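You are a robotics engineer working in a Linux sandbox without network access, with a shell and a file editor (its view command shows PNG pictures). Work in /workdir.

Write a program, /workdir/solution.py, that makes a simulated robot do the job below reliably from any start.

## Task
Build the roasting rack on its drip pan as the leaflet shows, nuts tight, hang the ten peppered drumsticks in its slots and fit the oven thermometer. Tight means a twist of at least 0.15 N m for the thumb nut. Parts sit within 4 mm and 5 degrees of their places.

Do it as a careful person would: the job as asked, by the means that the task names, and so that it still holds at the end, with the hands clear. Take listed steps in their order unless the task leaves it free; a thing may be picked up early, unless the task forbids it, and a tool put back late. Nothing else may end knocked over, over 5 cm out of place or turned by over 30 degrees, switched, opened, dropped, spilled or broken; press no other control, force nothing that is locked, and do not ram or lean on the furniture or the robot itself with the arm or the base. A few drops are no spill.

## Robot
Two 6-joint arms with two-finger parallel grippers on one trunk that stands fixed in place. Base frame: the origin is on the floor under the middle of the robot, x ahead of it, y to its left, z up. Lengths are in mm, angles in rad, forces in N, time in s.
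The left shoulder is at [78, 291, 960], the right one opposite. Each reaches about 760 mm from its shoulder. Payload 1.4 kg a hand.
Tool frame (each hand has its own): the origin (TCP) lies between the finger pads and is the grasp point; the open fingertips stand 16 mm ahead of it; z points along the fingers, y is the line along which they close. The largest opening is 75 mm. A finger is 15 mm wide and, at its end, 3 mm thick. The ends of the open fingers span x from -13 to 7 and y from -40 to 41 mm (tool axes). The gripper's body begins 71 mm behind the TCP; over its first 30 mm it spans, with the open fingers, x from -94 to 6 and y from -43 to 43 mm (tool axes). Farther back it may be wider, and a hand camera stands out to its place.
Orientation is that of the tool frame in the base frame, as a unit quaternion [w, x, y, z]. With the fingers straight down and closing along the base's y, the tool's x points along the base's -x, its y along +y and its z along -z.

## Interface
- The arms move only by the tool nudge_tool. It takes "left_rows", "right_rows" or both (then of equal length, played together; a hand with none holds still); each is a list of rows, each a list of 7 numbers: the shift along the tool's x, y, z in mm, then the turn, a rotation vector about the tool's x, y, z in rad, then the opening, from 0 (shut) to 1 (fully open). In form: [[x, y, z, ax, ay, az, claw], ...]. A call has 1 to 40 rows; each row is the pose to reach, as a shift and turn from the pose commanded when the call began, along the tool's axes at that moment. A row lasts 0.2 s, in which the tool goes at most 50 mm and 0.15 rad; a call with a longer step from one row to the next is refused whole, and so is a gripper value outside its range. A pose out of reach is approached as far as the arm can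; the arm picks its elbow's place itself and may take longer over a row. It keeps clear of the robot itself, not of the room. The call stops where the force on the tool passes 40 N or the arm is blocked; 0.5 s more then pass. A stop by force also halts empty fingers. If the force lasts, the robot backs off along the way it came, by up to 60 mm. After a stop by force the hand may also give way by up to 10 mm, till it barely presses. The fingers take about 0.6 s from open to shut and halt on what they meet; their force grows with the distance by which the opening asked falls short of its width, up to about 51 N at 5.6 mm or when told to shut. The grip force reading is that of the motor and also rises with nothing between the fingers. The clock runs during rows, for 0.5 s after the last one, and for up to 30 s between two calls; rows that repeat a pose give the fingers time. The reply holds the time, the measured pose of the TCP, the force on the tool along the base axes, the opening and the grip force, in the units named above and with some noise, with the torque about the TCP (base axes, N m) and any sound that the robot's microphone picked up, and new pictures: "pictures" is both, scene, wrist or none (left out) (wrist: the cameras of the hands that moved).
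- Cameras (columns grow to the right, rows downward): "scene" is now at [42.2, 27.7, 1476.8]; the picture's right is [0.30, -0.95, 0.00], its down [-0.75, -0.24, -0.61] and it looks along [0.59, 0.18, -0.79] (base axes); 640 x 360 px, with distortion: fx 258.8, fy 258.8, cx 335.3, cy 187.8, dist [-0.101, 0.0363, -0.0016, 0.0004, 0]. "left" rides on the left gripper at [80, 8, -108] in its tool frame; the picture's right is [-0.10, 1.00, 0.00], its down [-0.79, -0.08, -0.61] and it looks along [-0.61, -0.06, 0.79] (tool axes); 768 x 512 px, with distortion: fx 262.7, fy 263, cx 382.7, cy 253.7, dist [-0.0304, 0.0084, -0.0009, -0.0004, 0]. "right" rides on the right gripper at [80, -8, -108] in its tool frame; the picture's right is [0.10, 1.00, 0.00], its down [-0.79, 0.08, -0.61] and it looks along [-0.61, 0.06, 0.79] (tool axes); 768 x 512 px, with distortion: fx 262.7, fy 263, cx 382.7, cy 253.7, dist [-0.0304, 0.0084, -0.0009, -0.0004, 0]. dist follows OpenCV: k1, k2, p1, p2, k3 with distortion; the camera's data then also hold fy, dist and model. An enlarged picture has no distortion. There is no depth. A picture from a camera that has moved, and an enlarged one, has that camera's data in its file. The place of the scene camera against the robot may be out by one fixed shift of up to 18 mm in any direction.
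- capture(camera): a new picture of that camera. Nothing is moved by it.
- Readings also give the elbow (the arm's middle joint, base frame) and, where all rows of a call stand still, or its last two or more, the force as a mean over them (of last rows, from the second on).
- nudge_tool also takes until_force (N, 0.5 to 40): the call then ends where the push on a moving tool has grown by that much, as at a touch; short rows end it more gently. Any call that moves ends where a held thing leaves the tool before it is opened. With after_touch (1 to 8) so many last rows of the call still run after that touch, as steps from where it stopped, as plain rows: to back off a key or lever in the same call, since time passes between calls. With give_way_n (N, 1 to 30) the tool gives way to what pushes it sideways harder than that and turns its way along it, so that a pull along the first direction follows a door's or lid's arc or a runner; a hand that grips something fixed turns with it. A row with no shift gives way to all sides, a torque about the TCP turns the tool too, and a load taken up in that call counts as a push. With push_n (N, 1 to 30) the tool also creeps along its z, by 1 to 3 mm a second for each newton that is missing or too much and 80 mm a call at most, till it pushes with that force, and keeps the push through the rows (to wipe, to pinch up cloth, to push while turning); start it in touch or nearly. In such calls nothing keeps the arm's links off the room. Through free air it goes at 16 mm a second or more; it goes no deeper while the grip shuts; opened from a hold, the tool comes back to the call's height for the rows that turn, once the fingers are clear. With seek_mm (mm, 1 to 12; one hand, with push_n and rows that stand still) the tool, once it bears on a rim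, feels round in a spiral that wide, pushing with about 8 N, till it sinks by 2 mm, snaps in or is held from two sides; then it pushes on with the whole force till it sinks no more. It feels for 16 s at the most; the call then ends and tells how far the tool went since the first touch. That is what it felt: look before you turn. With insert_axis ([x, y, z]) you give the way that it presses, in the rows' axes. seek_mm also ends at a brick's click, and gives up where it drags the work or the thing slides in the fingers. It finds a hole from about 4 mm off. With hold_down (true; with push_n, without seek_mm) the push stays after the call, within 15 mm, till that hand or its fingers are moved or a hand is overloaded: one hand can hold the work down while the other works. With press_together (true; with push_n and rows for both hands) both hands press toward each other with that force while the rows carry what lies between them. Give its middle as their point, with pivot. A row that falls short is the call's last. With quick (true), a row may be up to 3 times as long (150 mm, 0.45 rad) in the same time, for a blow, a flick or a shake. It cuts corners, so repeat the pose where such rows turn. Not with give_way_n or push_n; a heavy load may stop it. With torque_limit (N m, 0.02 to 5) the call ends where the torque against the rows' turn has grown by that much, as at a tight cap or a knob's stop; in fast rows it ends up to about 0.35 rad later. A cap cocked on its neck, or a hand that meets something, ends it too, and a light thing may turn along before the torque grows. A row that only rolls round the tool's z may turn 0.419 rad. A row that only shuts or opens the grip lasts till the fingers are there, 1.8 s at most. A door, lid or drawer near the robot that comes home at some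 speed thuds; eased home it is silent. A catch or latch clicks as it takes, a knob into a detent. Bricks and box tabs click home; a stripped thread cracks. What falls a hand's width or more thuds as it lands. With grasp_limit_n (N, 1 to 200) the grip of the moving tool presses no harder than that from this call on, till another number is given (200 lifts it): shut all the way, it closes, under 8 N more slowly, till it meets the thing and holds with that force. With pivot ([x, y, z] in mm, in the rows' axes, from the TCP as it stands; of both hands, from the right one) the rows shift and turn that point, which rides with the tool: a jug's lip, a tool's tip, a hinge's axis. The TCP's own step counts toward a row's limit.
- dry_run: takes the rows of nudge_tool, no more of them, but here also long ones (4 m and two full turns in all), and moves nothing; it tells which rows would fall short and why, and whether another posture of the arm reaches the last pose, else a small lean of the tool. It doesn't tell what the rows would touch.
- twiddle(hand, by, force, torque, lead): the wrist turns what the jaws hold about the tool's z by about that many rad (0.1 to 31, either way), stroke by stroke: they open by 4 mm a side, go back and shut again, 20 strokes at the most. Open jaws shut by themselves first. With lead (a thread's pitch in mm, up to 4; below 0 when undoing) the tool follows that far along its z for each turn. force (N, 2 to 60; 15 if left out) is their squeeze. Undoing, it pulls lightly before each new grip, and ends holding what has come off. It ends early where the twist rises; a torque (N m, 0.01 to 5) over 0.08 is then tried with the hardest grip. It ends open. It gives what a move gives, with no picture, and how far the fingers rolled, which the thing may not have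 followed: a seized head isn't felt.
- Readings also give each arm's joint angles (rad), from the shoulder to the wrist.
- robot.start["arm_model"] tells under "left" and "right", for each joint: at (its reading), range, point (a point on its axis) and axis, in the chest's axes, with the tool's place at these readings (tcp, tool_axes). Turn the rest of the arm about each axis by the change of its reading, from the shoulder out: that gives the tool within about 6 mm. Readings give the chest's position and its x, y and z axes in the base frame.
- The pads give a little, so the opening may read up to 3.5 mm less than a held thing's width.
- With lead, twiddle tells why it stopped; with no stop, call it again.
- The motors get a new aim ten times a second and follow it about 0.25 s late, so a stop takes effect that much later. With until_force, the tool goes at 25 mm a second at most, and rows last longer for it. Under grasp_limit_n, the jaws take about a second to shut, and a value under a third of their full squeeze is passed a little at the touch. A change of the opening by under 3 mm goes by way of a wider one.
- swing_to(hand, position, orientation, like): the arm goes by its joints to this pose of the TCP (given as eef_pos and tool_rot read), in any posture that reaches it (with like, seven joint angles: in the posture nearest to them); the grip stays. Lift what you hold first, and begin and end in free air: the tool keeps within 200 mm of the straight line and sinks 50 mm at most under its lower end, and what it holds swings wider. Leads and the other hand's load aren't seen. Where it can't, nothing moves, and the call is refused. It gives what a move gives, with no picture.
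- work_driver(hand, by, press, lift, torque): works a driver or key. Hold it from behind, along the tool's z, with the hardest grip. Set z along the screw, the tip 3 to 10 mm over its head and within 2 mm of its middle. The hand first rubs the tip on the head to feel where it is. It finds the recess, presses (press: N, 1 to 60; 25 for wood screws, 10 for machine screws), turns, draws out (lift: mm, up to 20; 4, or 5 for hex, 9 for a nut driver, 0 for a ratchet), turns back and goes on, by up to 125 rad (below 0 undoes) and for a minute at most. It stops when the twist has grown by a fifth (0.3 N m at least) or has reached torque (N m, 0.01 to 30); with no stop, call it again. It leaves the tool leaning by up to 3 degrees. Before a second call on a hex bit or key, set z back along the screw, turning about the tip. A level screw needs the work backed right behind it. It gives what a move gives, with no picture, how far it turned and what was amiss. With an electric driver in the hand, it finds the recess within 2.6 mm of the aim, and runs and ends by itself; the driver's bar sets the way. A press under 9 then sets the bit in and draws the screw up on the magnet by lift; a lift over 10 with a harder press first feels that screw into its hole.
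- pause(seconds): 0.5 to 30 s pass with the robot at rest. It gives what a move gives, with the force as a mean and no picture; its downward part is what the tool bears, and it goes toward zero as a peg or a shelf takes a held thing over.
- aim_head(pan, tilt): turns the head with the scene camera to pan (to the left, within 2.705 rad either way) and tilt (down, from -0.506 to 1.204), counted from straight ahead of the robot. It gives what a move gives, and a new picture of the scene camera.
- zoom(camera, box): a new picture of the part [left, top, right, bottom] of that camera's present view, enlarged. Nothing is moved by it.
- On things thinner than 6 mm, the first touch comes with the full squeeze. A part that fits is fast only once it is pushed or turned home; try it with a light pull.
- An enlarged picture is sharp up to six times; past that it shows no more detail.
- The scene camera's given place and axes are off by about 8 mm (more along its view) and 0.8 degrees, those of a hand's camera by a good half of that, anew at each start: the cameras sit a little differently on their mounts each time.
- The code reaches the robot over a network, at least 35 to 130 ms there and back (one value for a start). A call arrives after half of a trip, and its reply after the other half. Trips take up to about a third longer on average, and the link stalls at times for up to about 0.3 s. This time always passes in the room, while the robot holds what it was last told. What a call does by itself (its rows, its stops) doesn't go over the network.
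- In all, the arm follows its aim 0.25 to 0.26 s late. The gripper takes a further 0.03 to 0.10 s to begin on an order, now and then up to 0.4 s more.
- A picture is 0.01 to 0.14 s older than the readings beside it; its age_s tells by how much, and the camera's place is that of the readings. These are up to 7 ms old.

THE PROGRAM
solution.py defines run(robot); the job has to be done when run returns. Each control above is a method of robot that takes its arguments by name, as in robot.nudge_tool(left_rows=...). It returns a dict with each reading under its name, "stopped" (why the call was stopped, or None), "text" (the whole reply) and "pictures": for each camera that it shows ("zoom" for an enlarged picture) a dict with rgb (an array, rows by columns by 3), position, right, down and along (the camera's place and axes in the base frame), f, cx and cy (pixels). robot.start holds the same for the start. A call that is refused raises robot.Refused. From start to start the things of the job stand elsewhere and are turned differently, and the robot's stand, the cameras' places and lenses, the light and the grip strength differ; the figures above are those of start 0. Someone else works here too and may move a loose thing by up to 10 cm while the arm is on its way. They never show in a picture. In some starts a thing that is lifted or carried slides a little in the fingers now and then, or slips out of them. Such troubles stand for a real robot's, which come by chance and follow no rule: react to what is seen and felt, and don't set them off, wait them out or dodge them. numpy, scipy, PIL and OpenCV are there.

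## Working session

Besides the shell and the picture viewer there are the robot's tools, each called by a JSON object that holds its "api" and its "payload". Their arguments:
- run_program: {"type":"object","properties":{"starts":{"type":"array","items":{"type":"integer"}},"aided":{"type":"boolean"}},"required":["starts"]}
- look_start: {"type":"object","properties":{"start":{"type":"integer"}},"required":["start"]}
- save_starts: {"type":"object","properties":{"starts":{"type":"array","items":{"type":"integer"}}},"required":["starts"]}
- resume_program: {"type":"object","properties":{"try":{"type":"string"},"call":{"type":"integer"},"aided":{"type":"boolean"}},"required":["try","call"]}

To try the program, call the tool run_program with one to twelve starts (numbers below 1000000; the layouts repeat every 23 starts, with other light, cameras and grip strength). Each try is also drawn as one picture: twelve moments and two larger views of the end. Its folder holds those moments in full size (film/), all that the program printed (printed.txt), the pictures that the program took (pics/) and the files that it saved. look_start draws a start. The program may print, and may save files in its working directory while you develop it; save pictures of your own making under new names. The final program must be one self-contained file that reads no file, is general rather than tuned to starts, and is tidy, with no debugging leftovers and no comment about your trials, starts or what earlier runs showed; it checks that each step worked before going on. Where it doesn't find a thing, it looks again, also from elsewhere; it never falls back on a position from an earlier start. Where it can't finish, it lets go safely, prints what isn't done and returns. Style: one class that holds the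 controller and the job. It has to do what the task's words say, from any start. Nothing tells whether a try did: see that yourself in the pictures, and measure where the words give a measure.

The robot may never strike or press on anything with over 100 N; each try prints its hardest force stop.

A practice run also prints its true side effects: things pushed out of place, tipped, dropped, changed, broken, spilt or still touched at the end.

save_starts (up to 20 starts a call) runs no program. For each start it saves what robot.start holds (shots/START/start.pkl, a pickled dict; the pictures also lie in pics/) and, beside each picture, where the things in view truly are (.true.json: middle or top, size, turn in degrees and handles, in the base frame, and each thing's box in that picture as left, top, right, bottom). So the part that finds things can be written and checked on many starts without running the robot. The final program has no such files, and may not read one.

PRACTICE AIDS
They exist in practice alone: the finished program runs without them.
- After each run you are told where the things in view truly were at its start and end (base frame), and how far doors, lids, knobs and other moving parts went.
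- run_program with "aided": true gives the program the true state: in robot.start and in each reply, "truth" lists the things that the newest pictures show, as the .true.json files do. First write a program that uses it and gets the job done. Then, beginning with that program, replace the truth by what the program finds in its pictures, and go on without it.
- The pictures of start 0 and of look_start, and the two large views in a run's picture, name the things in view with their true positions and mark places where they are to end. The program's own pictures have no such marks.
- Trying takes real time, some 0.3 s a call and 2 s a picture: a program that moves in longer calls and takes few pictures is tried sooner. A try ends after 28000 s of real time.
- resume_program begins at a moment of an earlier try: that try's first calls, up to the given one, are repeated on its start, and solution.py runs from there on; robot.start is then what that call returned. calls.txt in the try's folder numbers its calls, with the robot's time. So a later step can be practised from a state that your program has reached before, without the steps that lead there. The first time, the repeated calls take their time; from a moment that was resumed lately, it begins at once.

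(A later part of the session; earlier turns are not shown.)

```bash
cd /workdir; cat src/h_job.py src/z_run.py; cat dev/dbg.py dev/x6.py dev/mk.py
```

```text
    # The job

    def get_ready(self):
        """Finds the kit and measures the errors of both arms."""
        self.parts, self.obstacles, self.site = [], {}, np.eye(4)
        for hand in HANDS:
            pose = self.tool(hand)
            pose[2, 3] = max(pose[2, 3], 1005)
            self.slide(hand, pose, step=30)
        self.park()
        self.find_site()
        self.obstacles = {
            "ground": [block((-240, -620, 600), (600, 620, TABLE_TOP - BRUSH)),
                       block((*np.negative(MAT_HALF), 700), (*MAT_HALF, MAT_TOP - BRUSH))],
            "leaflet": [block((212, -230, 700), (400, 230, 1010))],
            "robot": robot_boxes(inverse(self.site) @ frame(np.mean(list(SHOULDER.values()), 0)))}
        self.move_pan(np.eye(4))
        self.overview((PLATE, DRUMSTICK, LEG, POST, THERMOMETER))
        self.obstacles["holders"] = [box(leg.pose @ frame((0, 0, 9)), (12, 12, 9)) for leg in self.known(LEG) if leg.pose[2, 2] > 0.9]
        self.obstacles["unexplored"] = [block((-210, -600, 700), (600, 600, 920))]
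        for hand in HANDS:
            self.calibrate(hand)
            self.park()
        del self.obstacles["unexplored"]
        self.obstacles["robot"] = robot_boxes(frame(np.mean([self.shoulder(hand)[:3, 3] for hand in HANDS], 0), self.site[:3, :3].T))

    def push_in(self, kind, goal):
        """Fits a leg, a nut or the thermometer, which go into their places from above."""
        hand, tool = self.bring(kind, goal)
        self.mate(hand, goal, tool)
        self.confirm(self.let_go(hand, goal, fitted=True), goal, hand)

    def fit_plate(self, goal):
        """Puts the plate over the four studs, with the head's camera watching it."""
        on_studs, view = shifted(goal, STUD_LENGTH * UP), self.rack_view()
        hand, tool = self.bring(PLATE, goal)
        arm = self.arms[hand]
        self.travel(hand, shifted(self.carrying(hand, on_studs, tool), 16 * UP))
        fit = self.sight_plate(view, self.held(hand), 2.5)
        for attempt in range(10):
            self.check_grip(hand)
            if fit.share > 0.5:
                arm.hold = inverse(self.tool(hand)) @ fit.pose
            tool = self.carrying(hand, on_studs, tool)
            self.slide(hand, shifted(self.tool(hand), max(0, on_studs[2, 3] + 7 - self.held(hand)[2, 3]) * UP), step=4, learn=False)
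            self.settle(hand, shifted(tool, 5 * UP), 0.8, placed(arm.hold, np.c_[CORNERS, np.zeros(4)]), height=0.2)
            height = self.lower(hand, tool, 5)
            if height > -3.5 and attempt:
                self.stir(hand, shifted(tool, -4 * UP), 2.5, 0.008)
                height = self.lower(hand, tool, 6)
            if height < -3.5 and self.lower(hand, shifted(tool, -STUD_LENGTH * UP), 10) < 8:
                plate = self.let_go(hand, goal, fitted=True)
                self.confirm(plate, goal, "scene", self.rack_view())
                self.forget(self.known(THERMOMETER))
                return
            pose = self.held(hand)
            pose[2, 3] = on_studs[2, 3]
            fit = self.sight_plate(view, pose, 0.4)
        raise Trouble("the plate does not go over the studs")

    def hang_drumstick(self, goal):
        """Slides a drumstick's shank into its slot from the side, and sets its knuckle down on the plate."""
        hand, tool = self.bring(DRUMSTICK, goal)
        arm, outward = self.arms[hand], np.sign(goal[1, 3]) * goal[:3, 1]
        if np.linalg.norm(self.held(hand)[:3, 3] - goal[:3, 3]) < 35:
            tool = self.tool(hand)
        else:
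            self.glide(hand, shifted(self.carrying(hand, goal, tool), 62 * outward + 10 * UP))
            self.check_hold(hand)
            mouth = shifted(self.carrying(hand, goal, tool), 38 * outward + 9 * UP)
            self.slide(hand, mouth, step=8)
            self.settle(hand, mouth, 2.2, height=0.6)
        tool = self.carrying(hand, goal, tool)
        self.slide(hand, shifted(tool, 6 * UP), step=6)
        self.settle(hand, shifted(tool, 5 * UP), 1.0, [knuckle_of(arm.hold)], height=0.3)
        self.lower(hand, tool, 0.5)
        self.check_grip(hand)
        pose = frame(goal[:3, 3], spin(2, heading_of(tool)))
        self.confirm(self.let_go(hand, pose, fitted=True), goal, hand)

    def done(self, kind, place):
        part = self.occupant(kind, self.pan @ frame(place))
        return part is not None and (kind is not NUT or part.tight)

    def fit(self, kind, place):
        """Does one step of the leaflet."""
        if not self.occupant(kind, self.pan @ frame(place)):
            self.find((NUT, THERMOMETER) if kind is NUT else (kind,))
            goal = self.pan @ frame(place)
            if kind is PLATE:
                self.fit_plate(goal)
            elif kind is DRUMSTICK:
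                self.hang_drumstick(goal)
            else:
                self.push_in(kind, shifted(goal, THREAD_LENGTH * UP) if kind is NUT else goal)
        if kind is NUT:
            goal = self.pan @ frame(place)
            self.tighten(self.occupant(NUT, goal), goal)
            self.rack_view()

    def inspect(self):
        """Looks over the finished rack; a part that is not in its place goes off the record of what is done."""
        for kind, place in STEPS[len(CORNERS):]:
            goal = self.pan @ frame(place)
            if self.occupant(kind, goal):
                self.confirm(self.occupant(kind, goal), goal, "scene", self.rack_view())
        self.park()

    def insist(self, step, *arguments):
        """Does a step, and after a trouble clears the hands and does it again."""
        for attempts_left in reversed(range(ATTEMPTS)):
            try:
                return step(*arguments)
            except self.troubles:
                self.recover()
                if not attempts_left:
                    raise

    def complete(self):
        for kind, place in STEPS:
            if not self.done(kind, place):
                self.insist(self.fit, kind, place)

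    def work(self):
        try:
            self.insist(self.get_ready)
            self.complete()
            for _ in range(ATTEMPTS):
                with suppress(*self.troubles):
                    self.inspect()
                    print("The rack is built, with its nuts tight, the drumsticks hung and the thermometer fitted.")
                    return
                self.complete()
            raise Trouble("the rack does not pass its last inspection")
        except self.troubles as trouble:
            left = [kind.name for kind, place in STEPS if not self.done(kind, place)]
            print("Stopped, since %s. Not done: %s." % (trouble, ", ".join("%d %s" % (left.count(name), name) for name in dict.fromkeys(left))))


def run(robot):
    RackBuilder(robot).work()

import pickle, base64, zlib, time, traceback, os
np.set_printoptions(precision=1,suppress=True,linewidth=170)
LAY={0: [440, 495, 635, -286], 1: [440, 395, 609, -346], 2: [440, 495, 635, -196], 3: [440, 395, 619, -311], 4: [440, 445, 530, -255], 5: [490, 495, 289, -444], 6: [390, 395, 541, -346], 7: [390, 495, 269, -222], 8: [490, 395, 669, -457], 9: [490, 395, 657, -372], 10: [490, 345, 781, -470], 11: [490, 345, 324, -424], 12: [490, 295, 326, -383], 13: [490, 395, 496, -505], 14: [440, 345, 269, -382], 15: [490, 295, 571, -380], 16: [490, 345, 766, -437], 17: [490, 395, 683, -329], 18: [390, 445, 606, -130], 19: [490, 345, 670, -356]}
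class TimeUp(BaseException): pass
class Debug(RackBuilder):
    cap=1e9; keeping=True
    def layout(s):
        k=np.array([v for nm in('plate','therm') for v in ([t['centre'] for t in s.truth if nm in t['name']]+[[np.nan]*3])[0][:2]])
        n=min(LAY,key=lambda n:np.nansum(np.abs(k-LAY[n]))); return n if np.nansum(np.abs(k-LAY[n]))<6 else -1
    def __init__(s,robot):
        s.n=0; s.t=0; s.tag=''; s.pending=[]; s.logf=open('log.txt','w'); os.makedirs('v',exist_ok=True); s.truth={}; s.true_pan=None
        if robot.start['t']<1:
            RackBuilder.__init__(s,robot)
            for t in s.truth:
                if 'plate' in t['name']: s.true_pan=np.array([t['centre'][0],t['centre'][1]-365,0])
        s.robot=robot; s.troubles=(Trouble,robot.Refused)
        for st in RESUME:
            st=pickle.loads(zlib.decompress(base64.b64decode(st)))
            if all(np.linalg.norm(st['arms'][h].read[:3,3]-robot.start[h+'_eef_pos'])<1.5 for h in HANDS) and abs(st['t']-robot.start['t'])<60:
                s.__dict__.update(st); s.note(robot.start); s.say('resumed at',s.n)
                for p in s.parts: p.kind=globals()[p.kind.upper()]
                break
        else:
            assert not RESUME or robot.start['t']<1,'no state'
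    def say(s,*a):
        print('[%d %.0fs]'%(s.n,s.t),*a,file=s.logf,flush=True)
    def note(s,r):
        s.t=r.get('t',s.t)
        if r.get('truth'): s.truth=r['truth']
        return RackBuilder.note(s,r)
    def call(s,control,**k):
        s.flush()
        if s.t>s.cap: raise TimeUp
        try: r=RackBuilder.call(s,control,**k)
        except s.robot.Refused as e: s.say('  REFUSED',control,str(e)[:200]); raise
        s.n+=1
        extra=[l[:230] for l in r['text'].split('\n') if l and not l.startswith(('t:','left_','right_','chest','head','left joints allow','right joints allow','picture','Picture'))]
        if control not in('capture','zoom','aim_head') and (r.get('stopped') or extra): s.say('  !',control,extra or r.get('stopped'))
        return r
    def keep(s,v,cam):
        if s.keeping: s.pending.append((v,cam,s.n,s.tag))
        return v
    def flush(s):
        for v,cam,n,tag in s.pending:
            d=dict(png=cv2.imencode('.jpg',v.image[...,::-1],[1,95])[1],focal=v.focal,centre=v.centre,pose=v.pose,cam=cam,tag=tag,t=s.t,gains=s.gains[cam],mask=None if v.mask is None else cv2.imencode('.png',v.mask)[1])
            if cam in HANDS: a=s.arms[cam]; d.update(tool=s.tool(cam),width=a.width,hold=None if a.part is None else (a.part.kind.name,inverse(s.tool(cam))@s.held(cam)))
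            d['parts']=[(p.kind.name,p.pose) for p in s.parts if p.pose is not None]; d['extra']=getattr(v,'extra',[])
            pickle.dump(d,open('v/%04d.pkl'%n,'wb'))
        s.pending=[]
    def mark(s,kind,pose):
        if s.pending: s.pending[-1][0].extra=getattr(s.pending[-1][0],'extra',[])+[(kind.name,pose)]
    def picture(s,c): return s.keep(RackBuilder.picture(s,c),c)
    def enlarged(s,c,*a,**k): return s.keep(RackBuilder.enlarged(s,c,*a,**k),c)
    def panorama(s,*a,**k): return s.keep(RackBuilder.panorama(s,*a,**k),'scene')
    def desc(s,k,p): return '%s t%.0f y%.0f'%(middle_of(k,p).round(1),np.arccos(np.clip(p[2,2],-1,1))/DEG,np.arctan2(p[1,2],p[0,2])/DEG)
    def hl(s,T): return 'h%d l%d r%d'%(heading_of(T)/DEG,np.arctan2(-T[2,0],-T[2,2])/DEG,np.arcsin(T[2,1])/DEG)
    def overview(s,kinds):
        RackBuilder.overview(s,kinds)
        for k in kinds: s.say('stock',k.name,' '.join(s.desc(k,p.pose) for p in s.known(k)))
    def take_stock(s,view,kind,spots):
        m=s.missing(kind); RackBuilder.take_stock(s,view,kind,spots)
        if m!=s.missing(kind) and view.image.shape[1]==768: s.say('  hand found',kind.name,s.desc(kind,s.parts[-1].pose))
    def balance(s,c,v): RackBuilder.balance(s,c,v); s.say('gains',c,(s.gains[c]*100).round())
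    def move_pan(s,m): RackBuilder.move_pan(s,m); s.say('PAN',s.pan[:2,3],'%.2f'%(turn_of(s.pan[:3,:3])[2]/DEG))
    def aim_hand(s,p,*a):
        h=RackBuilder.aim_hand(s,p,*a); s.say('  aim_hand',np.round(p),h); return h
    def fit(s,kind,place):
        s.tag=kind.name; s.say('STEP',kind.name,place); RackBuilder.fit(s,kind,place)
    def pick_up(s,move):
        part=move.part
        s.say('PICK',move.hand,part.kind.name,s.desc(part.kind,part.pose),'at',move.height,'d%.0f'%np.linalg.norm(placed(part.pose,[move.height*UP])[0]-move.tool[:3,3]),s.hl(move.tool),'->',move.place[:3,3].round(),'t%d'%(np.arccos(np.clip(move.place[2,2],-1,1))/DEG),s.hl(move.end))
        r=RackBuilder.pick_up(s,move); s.rep(move.hand,'  picked %s'%r); return r
    def close_look(s,hand,part):
        r=RackBuilder.close_look(s,hand,part); s.say('  close',r,s.desc(part.kind,part.pose)); return r
    def check_hold(s,hand,*a,**k):
        h=inverse(s.tool(hand))@s.held(hand); f=RackBuilder.check_hold(s,hand,*a,**k); d=difference(f.pose,h); kind=s.arms[hand].part.kind
        s.mark(kind,s.tool(hand)@f.pose); s.say('  hold',f.hits,'%.2f'%f.share,d[:3],d[3:]/DEG,'w',s.arms[hand].width,'tilt %.1f'%(np.arccos(np.clip((s.tool(hand)@f.pose)[2,2],-1,1))/DEG)); return f
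    def lower(s,hand,*a,**k):
        r=RackBuilder.lower(s,hand,*a,**k); s.say('  lower %.1f'%r,s.held(hand)[:3,3],'F',s.arms[hand].force); return r
    def stir(s,hand,*a,**k):
        RackBuilder.stir(s,hand,*a,**k); s.say('  stir',s.held(hand)[:3,3] if s.arms[hand].part else '','F',s.arms[hand].force)
    def true(s,name,near=None):
        out=[((np.array(t['centre'])-s.true_pan).tolist(),t['yaw'],t['tilt']) for t in s.truth if name in t['name']] if s.true_pan is not None else []
        return out if near is None else sorted(out,key=lambda o:np.linalg.norm(o[0]-near))[:1]
    def sight_plate(s,view,pose,doubt):
        f=RackBuilder.sight_plate(s,view,pose,doubt); d=difference(f.pose,pose); s.mark(PLATE,f.pose)
        s.say('  plate',f.hits,'%.2f'%f.share,f.pose[:3,3],(turn_of(f.pose[:3,:3])/DEG*10).round()/10,'moved',d[:3],d[3:]/DEG); return f
    def sight_fitted(s,part,camera,view):
        f=RackBuilder.sight_fitted(s,part,camera,view); s.mark(part.kind,f.pose); d=difference(f.pose,part.pose)
        s.say('  fitted',part.kind.name,camera,f.hits,'%.2f'%f.share,f.pose[:3,3],'off',d[:3],d[3:]/DEG,'TRUE',s.true(part.kind.name,part.pose[:3,3])); return f
    def learn_errors(s,hand,slopes,fit):
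        T=s.tool(hand); RackBuilder.learn_errors(s,hand,slopes,fit); d=difference(s.tool(hand),T)
        s.say('  look',hand,fit.hits,'%.2f'%fit.share,d[:3],d[3:]/DEG)
    def look(s,hand,*a,**k):
        v=RackBuilder.look(s,hand,*a,**k)
        if not v.matched: s.say('  look',hand,'UNMATCHED')
        return v
    def settle(s,hand,*a,**k):
        n=s.n; m=RackBuilder.settle(s,hand,*a,**k)
        if s.n-n>1 or m>1.7: s.say('  settle',hand,s.n-n,'%.2f'%m)
        return m
    def recover(s):
        tb=traceback.format_exc().split('\n'); s.say('RECOVER',tb[-2],[l.split(', in ')[-1] for l in tb if ', in ' in l]); RackBuilder.recover(s)
    def stroke_plan(s,nut):
        p=RackBuilder.stroke_plan(s,nut); s.say('  strokes',p.hand,'lean %d from %d span %d'%(p.lean/DEG,p.first/DEG,(p.first-p.last)/DEG)); return p
    def turn_nut(s,plan,nut,*a):
        s.say('  turn','h %.2f'%(nut.pose[2,3]-PLATE_TOP),np.round(a,3).tolist()); r=RackBuilder.turn_nut(s,plan,nut,*a); s.say('  turned',r); return r
    def go_round(s,plan,nut,heading,step,**k):
        r,aside=RackBuilder.go_round(s,plan,nut,heading,step,**k); a=s.arms[plan.hand]
        if a.opening==0: s.say('    round %.0f/%.0f aside %.1f'%(heading_of(s.tool(plan.hand))/DEG,heading/DEG,aside),'T',(a.torque*100).round(),'F',a.force.round(),'w',a.width,'STOP' if r['stopped'] else '')
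        return r,aside
    def rep(s,hand,tag,goal=None):
        a=s.arms[hand]; T=s.tool(hand); d=None if goal is None else difference(T,goal)
        s.say(tag,hand,T[:3,3],*(() if goal is None else ('off',d[:3],d[3:]/DEG)),'F',a.force,'w',a.width)
    def checkpoint(s,name):
        s.call('pause',seconds=0.5)
        st={k:v for k,v in s.__dict__.items() if k not in('robot','logf','pending','truth','troubles','cap')}
        for p in s.parts: p.kind=p.kind.name
        blob=pickle.dumps(st)
        for p in s.parts: p.kind=globals()[p.kind.upper()]
        open('cp_%s.txt'%name,'w').write(base64.b64encode(zlib.compress(blob)).decode()); s.say('CHECKPOINT',name,s.n)
    def steps(s,steps):
        for kind,place in steps:
            if not s.done(kind,place): s.insist(s.fit,kind,place)
def run(robot):
    t0=time.time(); s=Debug(robot)
    try: experiment(s)
    except TimeUp: s.say('TIME UP')
    except Exception:
        s.say(traceback.format_exc()); print(traceback.format_exc()[-300:])
    s.flush(); s.say('END real %.0f cpu %.0f'%(time.time()-t0,time.process_time()))
def probe(s,nut,force,sign,count):
    plan=RackBuilder.stroke_plan(s,nut); h=plan.hand; hd=(plan.first+plan.last)/2+0.15*sign; s.say('PROBE',force,sign)
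    s.arms[h].opening=NUT_OPENING; s.travel(h,s.backed_off(nut_holds(nut.pose,hd,plan.lean),25)); s.look(h)
    s.slide(h,nut_holds(nut.pose,hd+0.1*sign,plan.lean),step=6); s.go_round(plan,nut,hd,0.05); s.settle(h,nut_holds(nut.pose,hd,plan.lean),1.2)
    s.say('   before',(s.arms[h].torque*100).round()); s.set_jaws(h,0,force)
    for k in range(1,count+1):
        s.follow(h,s.solve(h,nut_holds(nut.pose,np.array([hd-sign*0.03*k]),plan.lean)),learn=False); a=s.arms[h]; T=s.tool(h)
        aside=(T-nut_holds(nut.pose,heading_of(T),plan.lean))[:2]@[-2,0,9,1]
        s.say('    p %.1f/%.1f'%(heading_of(T)/DEG,(hd-sign*0.03*k)/DEG),aside,'T',(a.torque*100).round(),'F',a.force.round(),'lead',(s.lead(h)*1000).round())
        if np.linalg.norm(aside)>4: break
    s.set_jaws(h,NUT_OPENING); s.draw_back(h)
def experiment(s):
    global RUNNING_TURN,SEATING_TURN,FINAL_TURN
    n=s.layout(); s.say('layout',n); s.cap=1000
    s.insist(s.get_ready); s.steps(STEPS[:5]); s.checkpoint('plate')
    if n in (1,5,6,7,12,16):
        if n in (5,7): RUNNING_TURN,SEATING_TURN,FINAL_TURN=(10,0.15,0.2),(14,0.12,0.07),(25,0.2,0.035)
        if n in (6,): RUNNING_TURN,SEATING_TURN,FINAL_TURN=(15,0.2,0.2),(20,0.2,0.07),(40,0.3,0.035)
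        order=(5,8,6,7) if n in (1,5,12) else (8,5,7,6)
        for k in order:
            s.steps([STEPS[k]]); nut=s.occupant(NUT,s.pan@frame(STEPS[k][1])); s.checkpoint('nut%d'%k)
            if k==order[0]:
                probe(s,nut,30,1,9); probe(s,nut,30,-1,12)
    else:
        s.steps(STEPS[9:]); s.checkpoint('hung'); s.inspect(); s.say(s.true('drum'),s.true('therm'))
import sys,glob
src=''.join(open(f).read() for f in sorted(glob.glob('/workdir/src/[a-y]_*.py')))
if len(sys.argv)==1: out=src+open('/workdir/src/z_run.py').read()
else:
    st=[open(f).read() for p in sys.argv[2:] for f in glob.glob('/workdir/runs/'+p)]
    out=src+'RESUME=%r\n'%st+open('/workdir/dev/dbg.py').read()+open('/workdir/dev/'+sys.argv[1]).read()
compile(out,'solution.py','exec'); open('/workdir/solution.py','w').write(out)
import time; print(time.strftime('%H:%M'),len(out.split('\n')),'lines')
```

```bash
cd /workdir; ls runs | tail -20; for s in 24; do grep -v ' look ' runs/014_start$s/log.txt | cut -c1-200 | awk 'NR<=210'; done
```

```text
011_start13
011_start2
011_start4
011_start5
011_start6
011_start7
012_start1
013_start1
014_start23
014_start24
014_start26
014_start28
014_start29
014_start30
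014_start32
014_start34
014_start35
014_start37
014_start39
014_start41
[0 0s] layout 1
[5 11s] gains scene [109. 100.  95.]
[5 11s] PAN [0. 0.] 0.00
[13 14s] stock plate [ -1.1 361.9 763.5] t0 y44
[13 14s] stock drumstick [-141.1 -233.   768.2] t93 y88 [ -63.8 -232.8  768.2] t93 y94 [  -4.4 -232.8  768.2] t93 y87 [-144.   229.   768.2] t93 y-86 [-65.6 229.2 768.1] t92 y-94 [  73.6 -232.6  767.6
[13 14s] stock leg [ -34.8 -400.4  897.8] t0 y102 [  29.9 -335.1  897.8] t0 y82 [  30.  -400.3  897.9] t0 y22 [ -34.7 -335.3  897.7] t0 y105
[13 14s] stock post [ 115.  -367.4  817.9] t0 y152
[13 14s] stock thermometer [ 201.5 -374.9  761.9] t89 y4
[26 56s] gains left [ 98. 100. 101.]
[38 82s] gains right [119. 100. 109.]
[39 88s] STEP leg (np.float64(143.0), np.float64(45.0), 754.0)
[39 88s] PICK right leg [ -34.7 -335.3  897.7] t0 y105 at 115.0 d6 h0 l20 r0 -> [-143.  -45.  754.] t0 h90 l20 r0
[42 92s]   close True [ -35.5 -334.8  898.5] t0 y103
[47 101s]   picked True right [ -37.3 -336.1  924.3] F [ 0.4  0.9 -5.5] w 11.0
[50 106s]   hold 77 0.82 [0.2 0.  0.9] [ 0.1 -0.5  0. ] w 11.0 tilt 0.2
[55 113s]   settle right 4 1.83
[56 114s]   lower 1.1 [-139.7  -43.   780.2] F [2.  2.4 7.5]
[57 121s]   stir [-138.5  -39.   779.7] F [4.5 5.  2.4]
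[60 123s]   hold 77 0.82 [-0.1  0.   0.1] [-0.  -0.1 -0. ] w 11.0 tilt 0.3
[65 130s]   settle right 4 0.77
[66 131s]   lower -7.1 [-143.3  -45.7  772. ] F [0.2 1.4 1.7]
[67 133s]   lower 0.4 [-144.1  -45.4  754.4] F [3.2 2.2 7. ]
[70 137s] PICK left leg [-143.  -45.  902.] t0 y0 at 100.0 d11 h-90 l29 r0 -> [143.  45. 754.] t0 h0 l29 r0
[74 149s]   close True [-143.1  -45.1  900.3] t0 y-135
[78 156s]   picked True left [-142.8  -39.2  920.4] F [-1.   0.3 -3.2] w 11.2
[81 160s]   hold 53 0.75 [1.1 0.4 0.3] [-0.1  0.7  0.2] w 11.2 tilt 0.8
[83 165s]   lower -3.9 [141.4  44.5 775.2] F [ 4.1 -2.1  1.8]
[84 167s]   lower -1.0 [141.3  44.  753. ] F [ 6.3 -3.9  6.4]
[89 171s]   fitted leg left 67 0.86 [142.7  45.1 754. ] off [-0.3  0.1  0. ] [-0.  -0.1 -0.1] TRUE [([143.0, 45.0, 837.0], 90.0, 0)]
[89 171s] STEP leg (np.float64(143.0), np.float64(-45.0), 754.0)
[89 171s] PICK right leg [  29.9 -335.1  897.8] t0 y82 at 115.0 d6 h1 l39 r0 -> [143. -45. 754.] t0 h0 l40 r0
[93 182s]   close True [  29.4 -334.8  898.7] t0 y87
[97 189s]   picked True right [  24.5 -335.3  924.2] F [-0.1  0.2 -4.1] w 11.2
[100 192s]   hold 63 0.78 [0.4 0.2 2. ] [-0.1 -0.  -0.2] w 11.2 tilt 0.4
[103 197s]   settle right 2 0.80
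[104 198s]   lower 0.9 [143.5 -43.8 780. ] F [7.5 5.1 0.3]
[105 205s]   stir [143.9 -46.3 772.7] F [-8.4 -4.8 -3.5]
[106 207s]   lower -0.4 [144.5 -44.9 753.6] F [6.2 4.4 6. ]
[111 211s]   fitted leg right 41 0.62 [143.1 -45.  753.9] off [ 0.1  0.  -0.1] [-0.  -0.1 -0.2] TRUE [([143.0, -45.0, 837.0], -91.0, 0)]
[111 211s] STEP leg (np.float64(-143.0), np.float64(45.0), 754.0)
[111 211s] PICK right leg [  30.  -400.3  897.9] t0 y22 at 115.0 d6 h0 l19 r0 -> [-143.   45.  754.] t0 h90 l20 r0
[114 218s]   close True [  30.  -400.1  898. ] t0 y54
[119 227s]   picked True right [  28.4 -400.7  924.5] F [-3.1  1.3 -4.2] w 11.0
[122 230s]   hold 76 0.81 [-0.4 -0.3  0.5] [ 0.1 -0.2 -0.6] w 11.0 tilt 0.9
[124 235s]   lower -5.7 [-142.4   42.8  773.4] F [0.5 1.4 1.9]
[125 237s]   lower -0.7 [-142.1   42.6  753.3] F [0.  2.3 5. ]
[130 241s]   fitted leg right 57 0.73 [-143.8   45.   753.9] off [-0.8  0.  -0.1] [-0.  -0.   0.6] TRUE [([-143.0, 45.0, 837.0], 0.0, 0)]
[130 241s] STEP leg (np.float64(-143.0), np.float64(-45.0), 754.0)
[130 241s] PICK right leg [ -34.8 -400.4  897.8] t0 y102 at 115.0 d6 h0 l20 r0 -> [-143.  -45.  754.] t0 h90 l20 r0
[133 248s]   close True [ -35.2 -400.1  898.8] t0 y130
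[137 255s]   picked True right [ -38.6 -399.9  926.3] F [-2.3  1.4 -4.6] w 11.0
[140 260s]   hold 80 0.85 [0.2 0.4 0.6] [-0.1 -0.3  0. ] w 11.0 tilt 0.4
[143 265s]   lower -5.0 [-143.9  -45.7  774.1] F [ 0.2 -0.8  2.1]
[144 267s]   lower 0.4 [-144.9  -45.7  754.4] F [ 0.7 -0.7  6. ]
[149 271s]   fitted leg right 60 0.77 [-144.9  -36.2  753.1] off [-1.9  8.8 -0.9] [ 2.4 -0.1 -0.8] TRUE [([-143.0, -45.0, 837.0], 0.0, 0)]
[153 278s]   fitted leg scene 70 0.90 [-144.1  -46.2  753. ] off [-1.1 -1.2 -1. ] [-0.1  0.  -0.3] TRUE [([-143.0, -45.0, 837.0], 0.0, 0)]
[153 278s] STEP plate (0, 0, 907.0)
[155 280s] PICK left plate [ -1.1 361.9 763.5] t0 y44 at 16.0 d6 h0 l29 r0 -> [  0.   0. 907.] t0 h0 l29 r0
[158 283s]   close True [ -0.7 362.  763.3] t0 y136
[163 291s]   picked True left [ -5.7 364.4 827.6] F [ 1.7 -0.2 -7.3] w 22.0
[165 295s]   plate 104 0.95 [ -2.9  -1.4 938.1] [ 0.7  0.6 -0.9] moved [ 2.2  1.1 -3.3] [ 0.7 -0.1 -0.1]
[170 301s]   settle left 4 1.27
[171 302s]   lower -2.3 [  0.2   0.2 920.7] F [ 3.8 -4.9 -1.9]
[172 302s]   plate 96 0.86 [ -2.8  -0.3 922.8] [-0.   0.1 -0.2] moved [-3.  -0.5 -0.2] [ 0.   0.  -0.2]
[175 306s]   lower 1.2 [ -0.3  -0.7 924.2] F [ 4.8 -5.  -0.1]
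[176 313s]   stir [ -0.7  -0.4 923.4] F [ 5.6 -6.4 -1.5]
[177 314s]   lower -6.1 [ -0.2   0.3 916.9] F [-1.4  2.3 -3. ]
[178 316s]   lower -0.1 [  2.8  -1.9 906.9] F [ 3.9 -4.1  6.5]
[185 326s]   fitted plate scene 211 0.93 [  0.1  -0.6 906.3] off [ 0.1 -0.6 -0.7] [-0.1  0.   0.1] TRUE [([1.0, 0.0, 919.0], -90.0, 0)]
[186 328s] CHECKPOINT plate 186
[186 328s] STEP nut (np.float64(143.0), np.float64(45.0), 907.0)
[194 329s] stock nut [ 135.2 -315.6  759.8] t1 y170 [  81.1 -337.6  759.8] t1 y141 [ -19.8 -475.   750. ] t1 y-131 [ -87.1 -493.1  750. ] t0 y-21
[194 329s] stock thermometer [ 200.9 -375.   761.8] t89 y4
[194 329s] PICK right nut [ -87.1 -493.1  750. ] t0 y-21 at 10.0 d9 h-20 l0 r0 -> [ -90. -300.  750.] t0 h-15 l0 r0
[197 346s]   close True [ -86.1 -493.9  750.6] t1 y54
[201 353s]   picked True right [ -85.8 -491.8  797.2] F [-0.4 -0.6 -3.2] w 22.0
[204 358s]   lower -0.5 [ -90.7 -300.1  750.5] F [-2.9 -0.5  5.7]
[207 362s] PICK left nut [ -90.  -300.   759.8] t0 y0 at 10.0 d9 h-45 l40 r0 -> [143.  45. 913.] t0 h-30 l40 r0
[211 374s]   close True [ -88.8 -302.   760. ] t1 y-77
[215 380s]   settle left 2 1.01
[217 383s]   picked True left [ -94.9 -299.1  802.1] F [ 0.   0.8 -3.7] w 22.0
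[220 388s]   hold 62 0.76 [ 1.5  0.2 -2.7] [-2.8 -0.5 -3.5] w 22.0 tilt 0.8
[223 392s]   settle left 2 0.77
[224 394s]   lower 1.0 [145.3  43.7 921. ] F [ 7.8 -2.8  1.8]
[225 401s]   stir [149.1  41.7 920.3] F [ 3.1 -0.8  3.8]
[228 402s]   hold 55 0.67 [-0.4 -0.   0.5] [ 0.  -0.3 -0.1] w 21.8 tilt 0.3
[232 408s]   settle left 3 0.81
[233 409s]   lower -6.6 [142.8  45.8 913.4] F [-0.7  1.   2.3]
[234 410s]   lower 0.1 [144.7  43.5 913.4] F [ 5.  -1.9  6.4]
[239 414s]   fitted nut left 51 0.67 [142.4  45.4 913.3] off [-0.6  0.4  0. ] [-0.  -0.1  0. ] TRUE []
[239 414s]   strokes left lean 40 from 21 span 90
[242 420s]   turn h 6.30 [12.566, 10.0, 0.25, 0.2]
[245 426s]     round -68/-69 aside 0.7 T [ 6. -9.  9.] F [-16.   3.   1.] w 21.8 
[249 436s]     round -69/-69 aside 0.6 T [  9. -11.  18.] F [-18.   2.  -0.] w 22.0 
[253 447s]     round -68/-69 aside 1.5 T [-2. -6.  8.] F [-11.   3.   0.] w 21.8 
[256 456s]     round -68/-69 aside 0.1 T [ 3. -8. 11.] F [-10.   2.  -0.] w 21.8 
[259 465s]     round -69/-69 aside 0.5 T [  3. -13.  14.] F [-14.   2.   0.] w 22.0 
[262 474s]     round -69/-69 aside 1.2 T [ -1. -20.  14.] F [-16.   3.  -1.] w 21.8 
[265 483s]     round -68/-69 aside 1.2 T [  8. -21.  14.] F [-20.   4.   0.] w 22.0 
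[268 492s]     round -68/-69 aside 0.5 T [  3. -13.  17.] F [-11.   2.  -0.] w 21.8 
[269 493s]   turned False
[271 493s]   fitted nut left 59 0.74 [141.7  47.8 911.6] off [-1.3  2.8  0.3] [1.  0.4 7.1] TRUE []
[275 500s]   fitted nut scene 71 0.99 [142.9  44.2 909.9] off [-0.1 -0.8 -1.4] [ 0. -0. -0.] TRUE []
[278 508s]   turn h 2.92 [12.073, 10.0, 0.25, 0.2]
[281 516s]     round -68/-69 aside 0.6 T [  7. -16.  19.] F [ 1. -2. -0.] w 22.0 
[284 525s]     round -68/-69 aside 1.9 T [  2. -10.   6.] F [-11.   1.  -0.] w 21.8 
[287 533s]     round -68/-69 aside 1.1 T [ 5. -5. 14.] F [ 0. -1.  0.] w 21.8 
[290 542s]     round -68/-69 aside 0.5 T [  8. -13.  14.] F [-8.  1.  0.] w 22.0 
[293 552s]     round -69/-69 aside 1.0 T [  3. -11.  12.] F [-14.   2.   0.] w 22.0 
[296 560s]     round -68/-69 aside 0.8 T [  6. -16.  13.] F [-12.   2.   0.] w 22.0 
[299 569s]     round -69/-69 aside 1.6 T [  2. -13.  15.] F [-0. -1. -0.] w 21.8 
[302 577s]     round -40/-40 aside 0.5 T [  2. -17.  14.] F [-11.   3.   0.] w 21.8 
[303 578s]   turned False
[305 578s]   fitted nut left 58 0.72 [141.8  46.4 909.3] off [-1.2  1.4  1.3] [-0.3  0.1  2.8] TRUE []
[305 578s]   turn h 2.29 [8.075, 10.0, 0.25, 0.2]
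[308 588s]     round -68/-69 aside 1.0 T [ 6. -9. 10.] F [-13.   2.  -1.] w 23.0 
[311 596s]     round -68/-69 aside 0.3 T [11. -9. 15.] F [-17.   3.   0.] w 23.2 
[314 605s]     round -69/-69 aside 0.4 T [  5. -12.  17.] F [-16.   2.   1.] w 23.0 
[317 614s]     round -69/-69 aside 0.5 T [  4. -11.  10.] F [-13.   2.  -0.] w 22.8 
[320 622s]     round -68/-69 aside 0.7 T [ -1. -10.  10.] F [-11.   2.  -1.] w 22.5 
[323 630s]     round 9/9 aside 1.6 T [ 1. -9. 17.] F [-4.  2. -3.] w 22.0 
[324 631s]   turned False
[326 631s]   fitted nut left 58 0.72 [140.6  46.1 908.8] off [-2.4  1.1  0.8] [ 0.3  0.1 -0. ] TRUE []
[326 631s]   turn h 1.85 [5.329, 10.0, 0.25, 0.2]
[329 640s]     round -68/-69 aside 0.6 T [-3. -5. 13.] F [-19.   4.  -0.] w 22.0 
[332 650s]     round -68/-69 aside 0.3 T [ -1. -17.  15.] F [-4. -1.  0.] w 21.8 
[335 659s]     round -68/-69 aside 1.1 T [-3. -6. 16.] F [-16.   3.   0.] w 21.8 
[338 667s]     round -14/-14 aside 0.3 T [ 4.  4. 12.] F [ 7. -4.  1.] w 22.0 
[339 668s]   turned False
[341 668s]   fitted nut left 52 0.65 [142.6  45.7 907.2] off [-0.4  0.7 -0.8] [-0.  -0.1  0. ] TRUE []
[341 668s]   turn h 0.19 [6.283, 14.0, 0.2, 0.07]
[344 678s]     round -23/-24 aside 0.5 T [ 2.  9. 20.] F [10. -5.  2.] w 23.2 
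[345 685s]     round -68/-69 aside 1.6 T [ -1. -10.  23.] F [-10.   2.  -0.] w 23.0 
[348 695s]     round -23/-24 aside 0.4 T [  7. -10.  24.] F [ 4. -3. -1.] w 23.0 
[349 699s]     round -67/-69 aside 2.4 T [  2. -10.  27.] F [-6.  1.  0.] w 23.0 
[352 710s]     round -23/-24 aside 0.3 T [ 4.  7. 24.] F [ 6. -4.  1.] w 23.0 
[353 714s]     round -67/-69 aside 0.9 T [ 0. -6. 24.] F [-11.   1.  -0.] w 22.8 
[356 724s]     round -23/-24 aside 1.1 T [ 4. -5. 25.] F [10. -5.  0.] w 22.8 
[357 728s]     round -68/-69 aside 0.8 T [  7. -10.  26.] F [-9.  1.  0.] w 22.8 
[358 729s]   turned False
[360 729s]   fitted nut left 58 0.73 [142.1  46.6 907.4] off [-0.9  1.6  0.4] [ 0.2  0.2 -0.7] TRUE []
[360 729s]   turn h 0.44 [6.283, 14.0, 0.2, 0.07]
[363 740s]     round -22/-24 aside 0.5 T [ 3. -2. 33.] F [ 6. -4. -0.] w 22.8 
[364 743s]     round -68/-69 aside 1.0 T [ 0. -2. 27.] F [-10.   2.   0.] w 22.8 
[367 752s]   ! nudge_tool ['stopped in row 12 (left hand): the torque grew by the amount asked; the commanded pose is now the measured one']
[367 752s]     round -15/-24 aside 1.3 T [  5. -11.   3.] F [-2.  1. -1.] w 22.0 STOP
[368 754s]   turned True
[370 754s]   fitted nut left 55 0.69 [142.5  45.7 907.1] off [-0.5  0.7 -0. ] [-0.  -0.1  0. ] TRUE []
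[370 754s]   turn h 0.06 [0.45, 25.0, 0.3, 0.035]
[374 762s]     round 10/9 aside 0.8 T [ -1. -10.  31.] F [ 4. -3.  1.] w 23.0 
[375 765s]     round -4/-4 aside 1.2 T [ 3.  0. 12.] F [ 7. -5.  1.] w 22.2 
[376 766s]   turned False
[376 766s]   turn h 0.00 [6.283, 14.0, 0.2, 0.07]
[379 770s]   settle left 2 0.80
[381 777s]     round -22/-24 aside 1.4 T [ 5. -5. 27.] F [ 4. -4. -0.] w 22.5 
[382 780s]     round -68/-69 aside 1.0 T [ 0. -8. 25.] F [-10.   1.   0.] w 22.5 
[385 791s]     round -22/-24 aside 1.3 T [  0. -13.  31.] F [-0. -1. -2.] w 22.5 
[386 794s]     round -68/-69 aside 2.3 T [ -2. -10.  23.] F [-11.   2.   0.] w 22.5 
[389 804s]     round -23/-24 aside 2.2 T [ 7.  0. 23.] F [ 8. -5. -0.] w 22.5 
[390 807s]     round -68/-69 aside 1.0 T [ 0. -8. 28.] F [-18.   4.   1.] w 22.5 
[393 817s]     round -23/-24 aside 2.4 T [ -2. -13.  26.] F [ 3. -3. -1.] w 22.2 
[394 820s]     round -68/-69 aside 1.2 T [  5. -14.  26.] F [-13.   2.   1.] w 22.2 
[395 821s]   turned False
[397 821s]   fitted nut left 50 0.63 [142.7  45.1 907.2] off [-0.3  0.1  0.2] [ 0.  0. -0.] TRUE []
[397 821s]   turn h 0.15 [6.283, 14.0, 0.2, 0.07]
[400 831s]     round -23/-24 aside 1.4 T [-2. -7. 31.] F [ 4. -3.  0.] w 22.5 
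[401 835s]     round -68/-69 aside 1.9 T [  4. -11.  21.] F [-10.   1.   1.] w 22.2 
[404 844s]     round -22/-24 aside 1.1 T [ 4.  3. 28.] F [ 6. -5.  1.] w 22.2 
[405 848s]     round -68/-69 aside 1.8 T [  6. -10.  20.] F [-14.   3.   0.] w 22.2 
[408 858s]     round -23/-24 aside 1.0 T [ -6. -13.  26.] F [ 2. -2. -2.] w 22.2 
[409 861s]     round -68/-69 aside 0.9 T [  8. -10.  30.] F [ 3. -2.  1.] w 22.2 
[412 871s]     round -23/-24 aside 2.9 T [ 0.  0. 24.] F [ 8. -5. -2.] w 22.2 
[413 874s]     round -68/-69 aside 1.7 T [ -2. -12.  26.] F [-17.   3.  -0.] w 22.2 
[414 876s]   turned False
[416 876s]   fitted nut left 52 0.65 [142.5  45.6 907.2] off [-0.5  0.6  0.2] [-0.1 -0.  -0. ] TRUE []
[416 876s]   turn h 0.16 [6.283, 14.0, 0.2, 0.07]
[419 885s]     round -22/-24 aside 1.4 T [ -3. -16.  25.] F [ 0. -1. -3.] w 22.2 
[420 889s]     round -68/-69 aside 0.7 T [ 2. -6. 24.] F [-15.   2.  -0.] w 22.2 
[423 899s]     round -23/-24 aside 2.2 T [ -6. -12.  29.] F [-7.  2. -6.] w 22.2 
[424 902s]     round -68/-69 aside 1.9 T [-3. -7. 22.] F [-12.   2.  -0.] w 22.2 
[427 912s]     round -23/-24 aside 2.7 T [-5. -5. 26.] F [10. -5. -0.] w 22.0 
[428 916s]     round -68/-69 aside 1.4 T [  5. -18.  24.] F [-18.   3.   0.] w 22.0 
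[431 925s]     round -22/-24 aside 2.6 T [-2. -5. 28.] F [ 7. -4.  0.] w 22.0 
[432 929s]     round -68/-69 aside 1.2 T [ 5.  1. 26.] F [-8.  0.  0.] w 22.0 
[433 930s]   turned False
[435 930s]   fitted nut left 51 0.64 [142.4  45.6 907. ] off [-0.6  0.6 -0. ] [-0.1 -0.  -0. ] TRUE []
[435 930s]   turn h 0.00 [6.283, 14.0, 0.2, 0.07]
[438 941s]     round -22/-24 aside 2.5 T [ -4. -12.  24.] F [ 5. -4. -0.] w 22.0 
[439 944s]     round -68/-69 aside 2.2 T [  2. -19.  34.] F [-18.   4.  -0.] w 22.0 
[442 954s]     round -22/-24 aside 2.2 T [ 0. -1. 32.] F [ 4. -3. -1.] w 22.0 
[443 959s]     round -68/-69 aside 0.4 T [ 3. -3. 23.] F [-10.   1.  -1.] w 22.0 
[446 968s]     round -22/-24 aside 2.1 T [  0. -20.  24.] F [ 2. -2. -1.] w 21.8 
[447 972s]     round -68/-69 aside 2.1 T [  6. -12.  30.] F [-19.   2.   0.] w 22.0 
[450 983s]     round -22/-24 aside 2.8 T [  2. -15.  23.] F [ 2. -3. -3.] w 21.8 
[451 986s]     round -68/-69 aside 1.5 T [  6. -24.  25.] F [-19.   2.   2.] w 22.0 
[452 987s]   turned False
[454 987s]   fitted nut left 51 0.65 [142.4  45.6 907.2] off [-0.6  0.6  0.2] [-0.1 -0.  -0. ] TRUE []
[454 987s]   turn h 0.22 [6.283, 14.0, 0.2, 0.07]
[457 997s]     round -23/-24 aside 1.5 T [ 3.  4. 23.] F [ 6. -5.  0.] w 21.8 
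[458 1002s]     round -68/-69 aside 2.2 T [ 4. -3. 25.] F [-10.   1.   0.] w 21.8 
[458 1002s] TIME UP
[458 1002s] END real 2248 cpu 73
```

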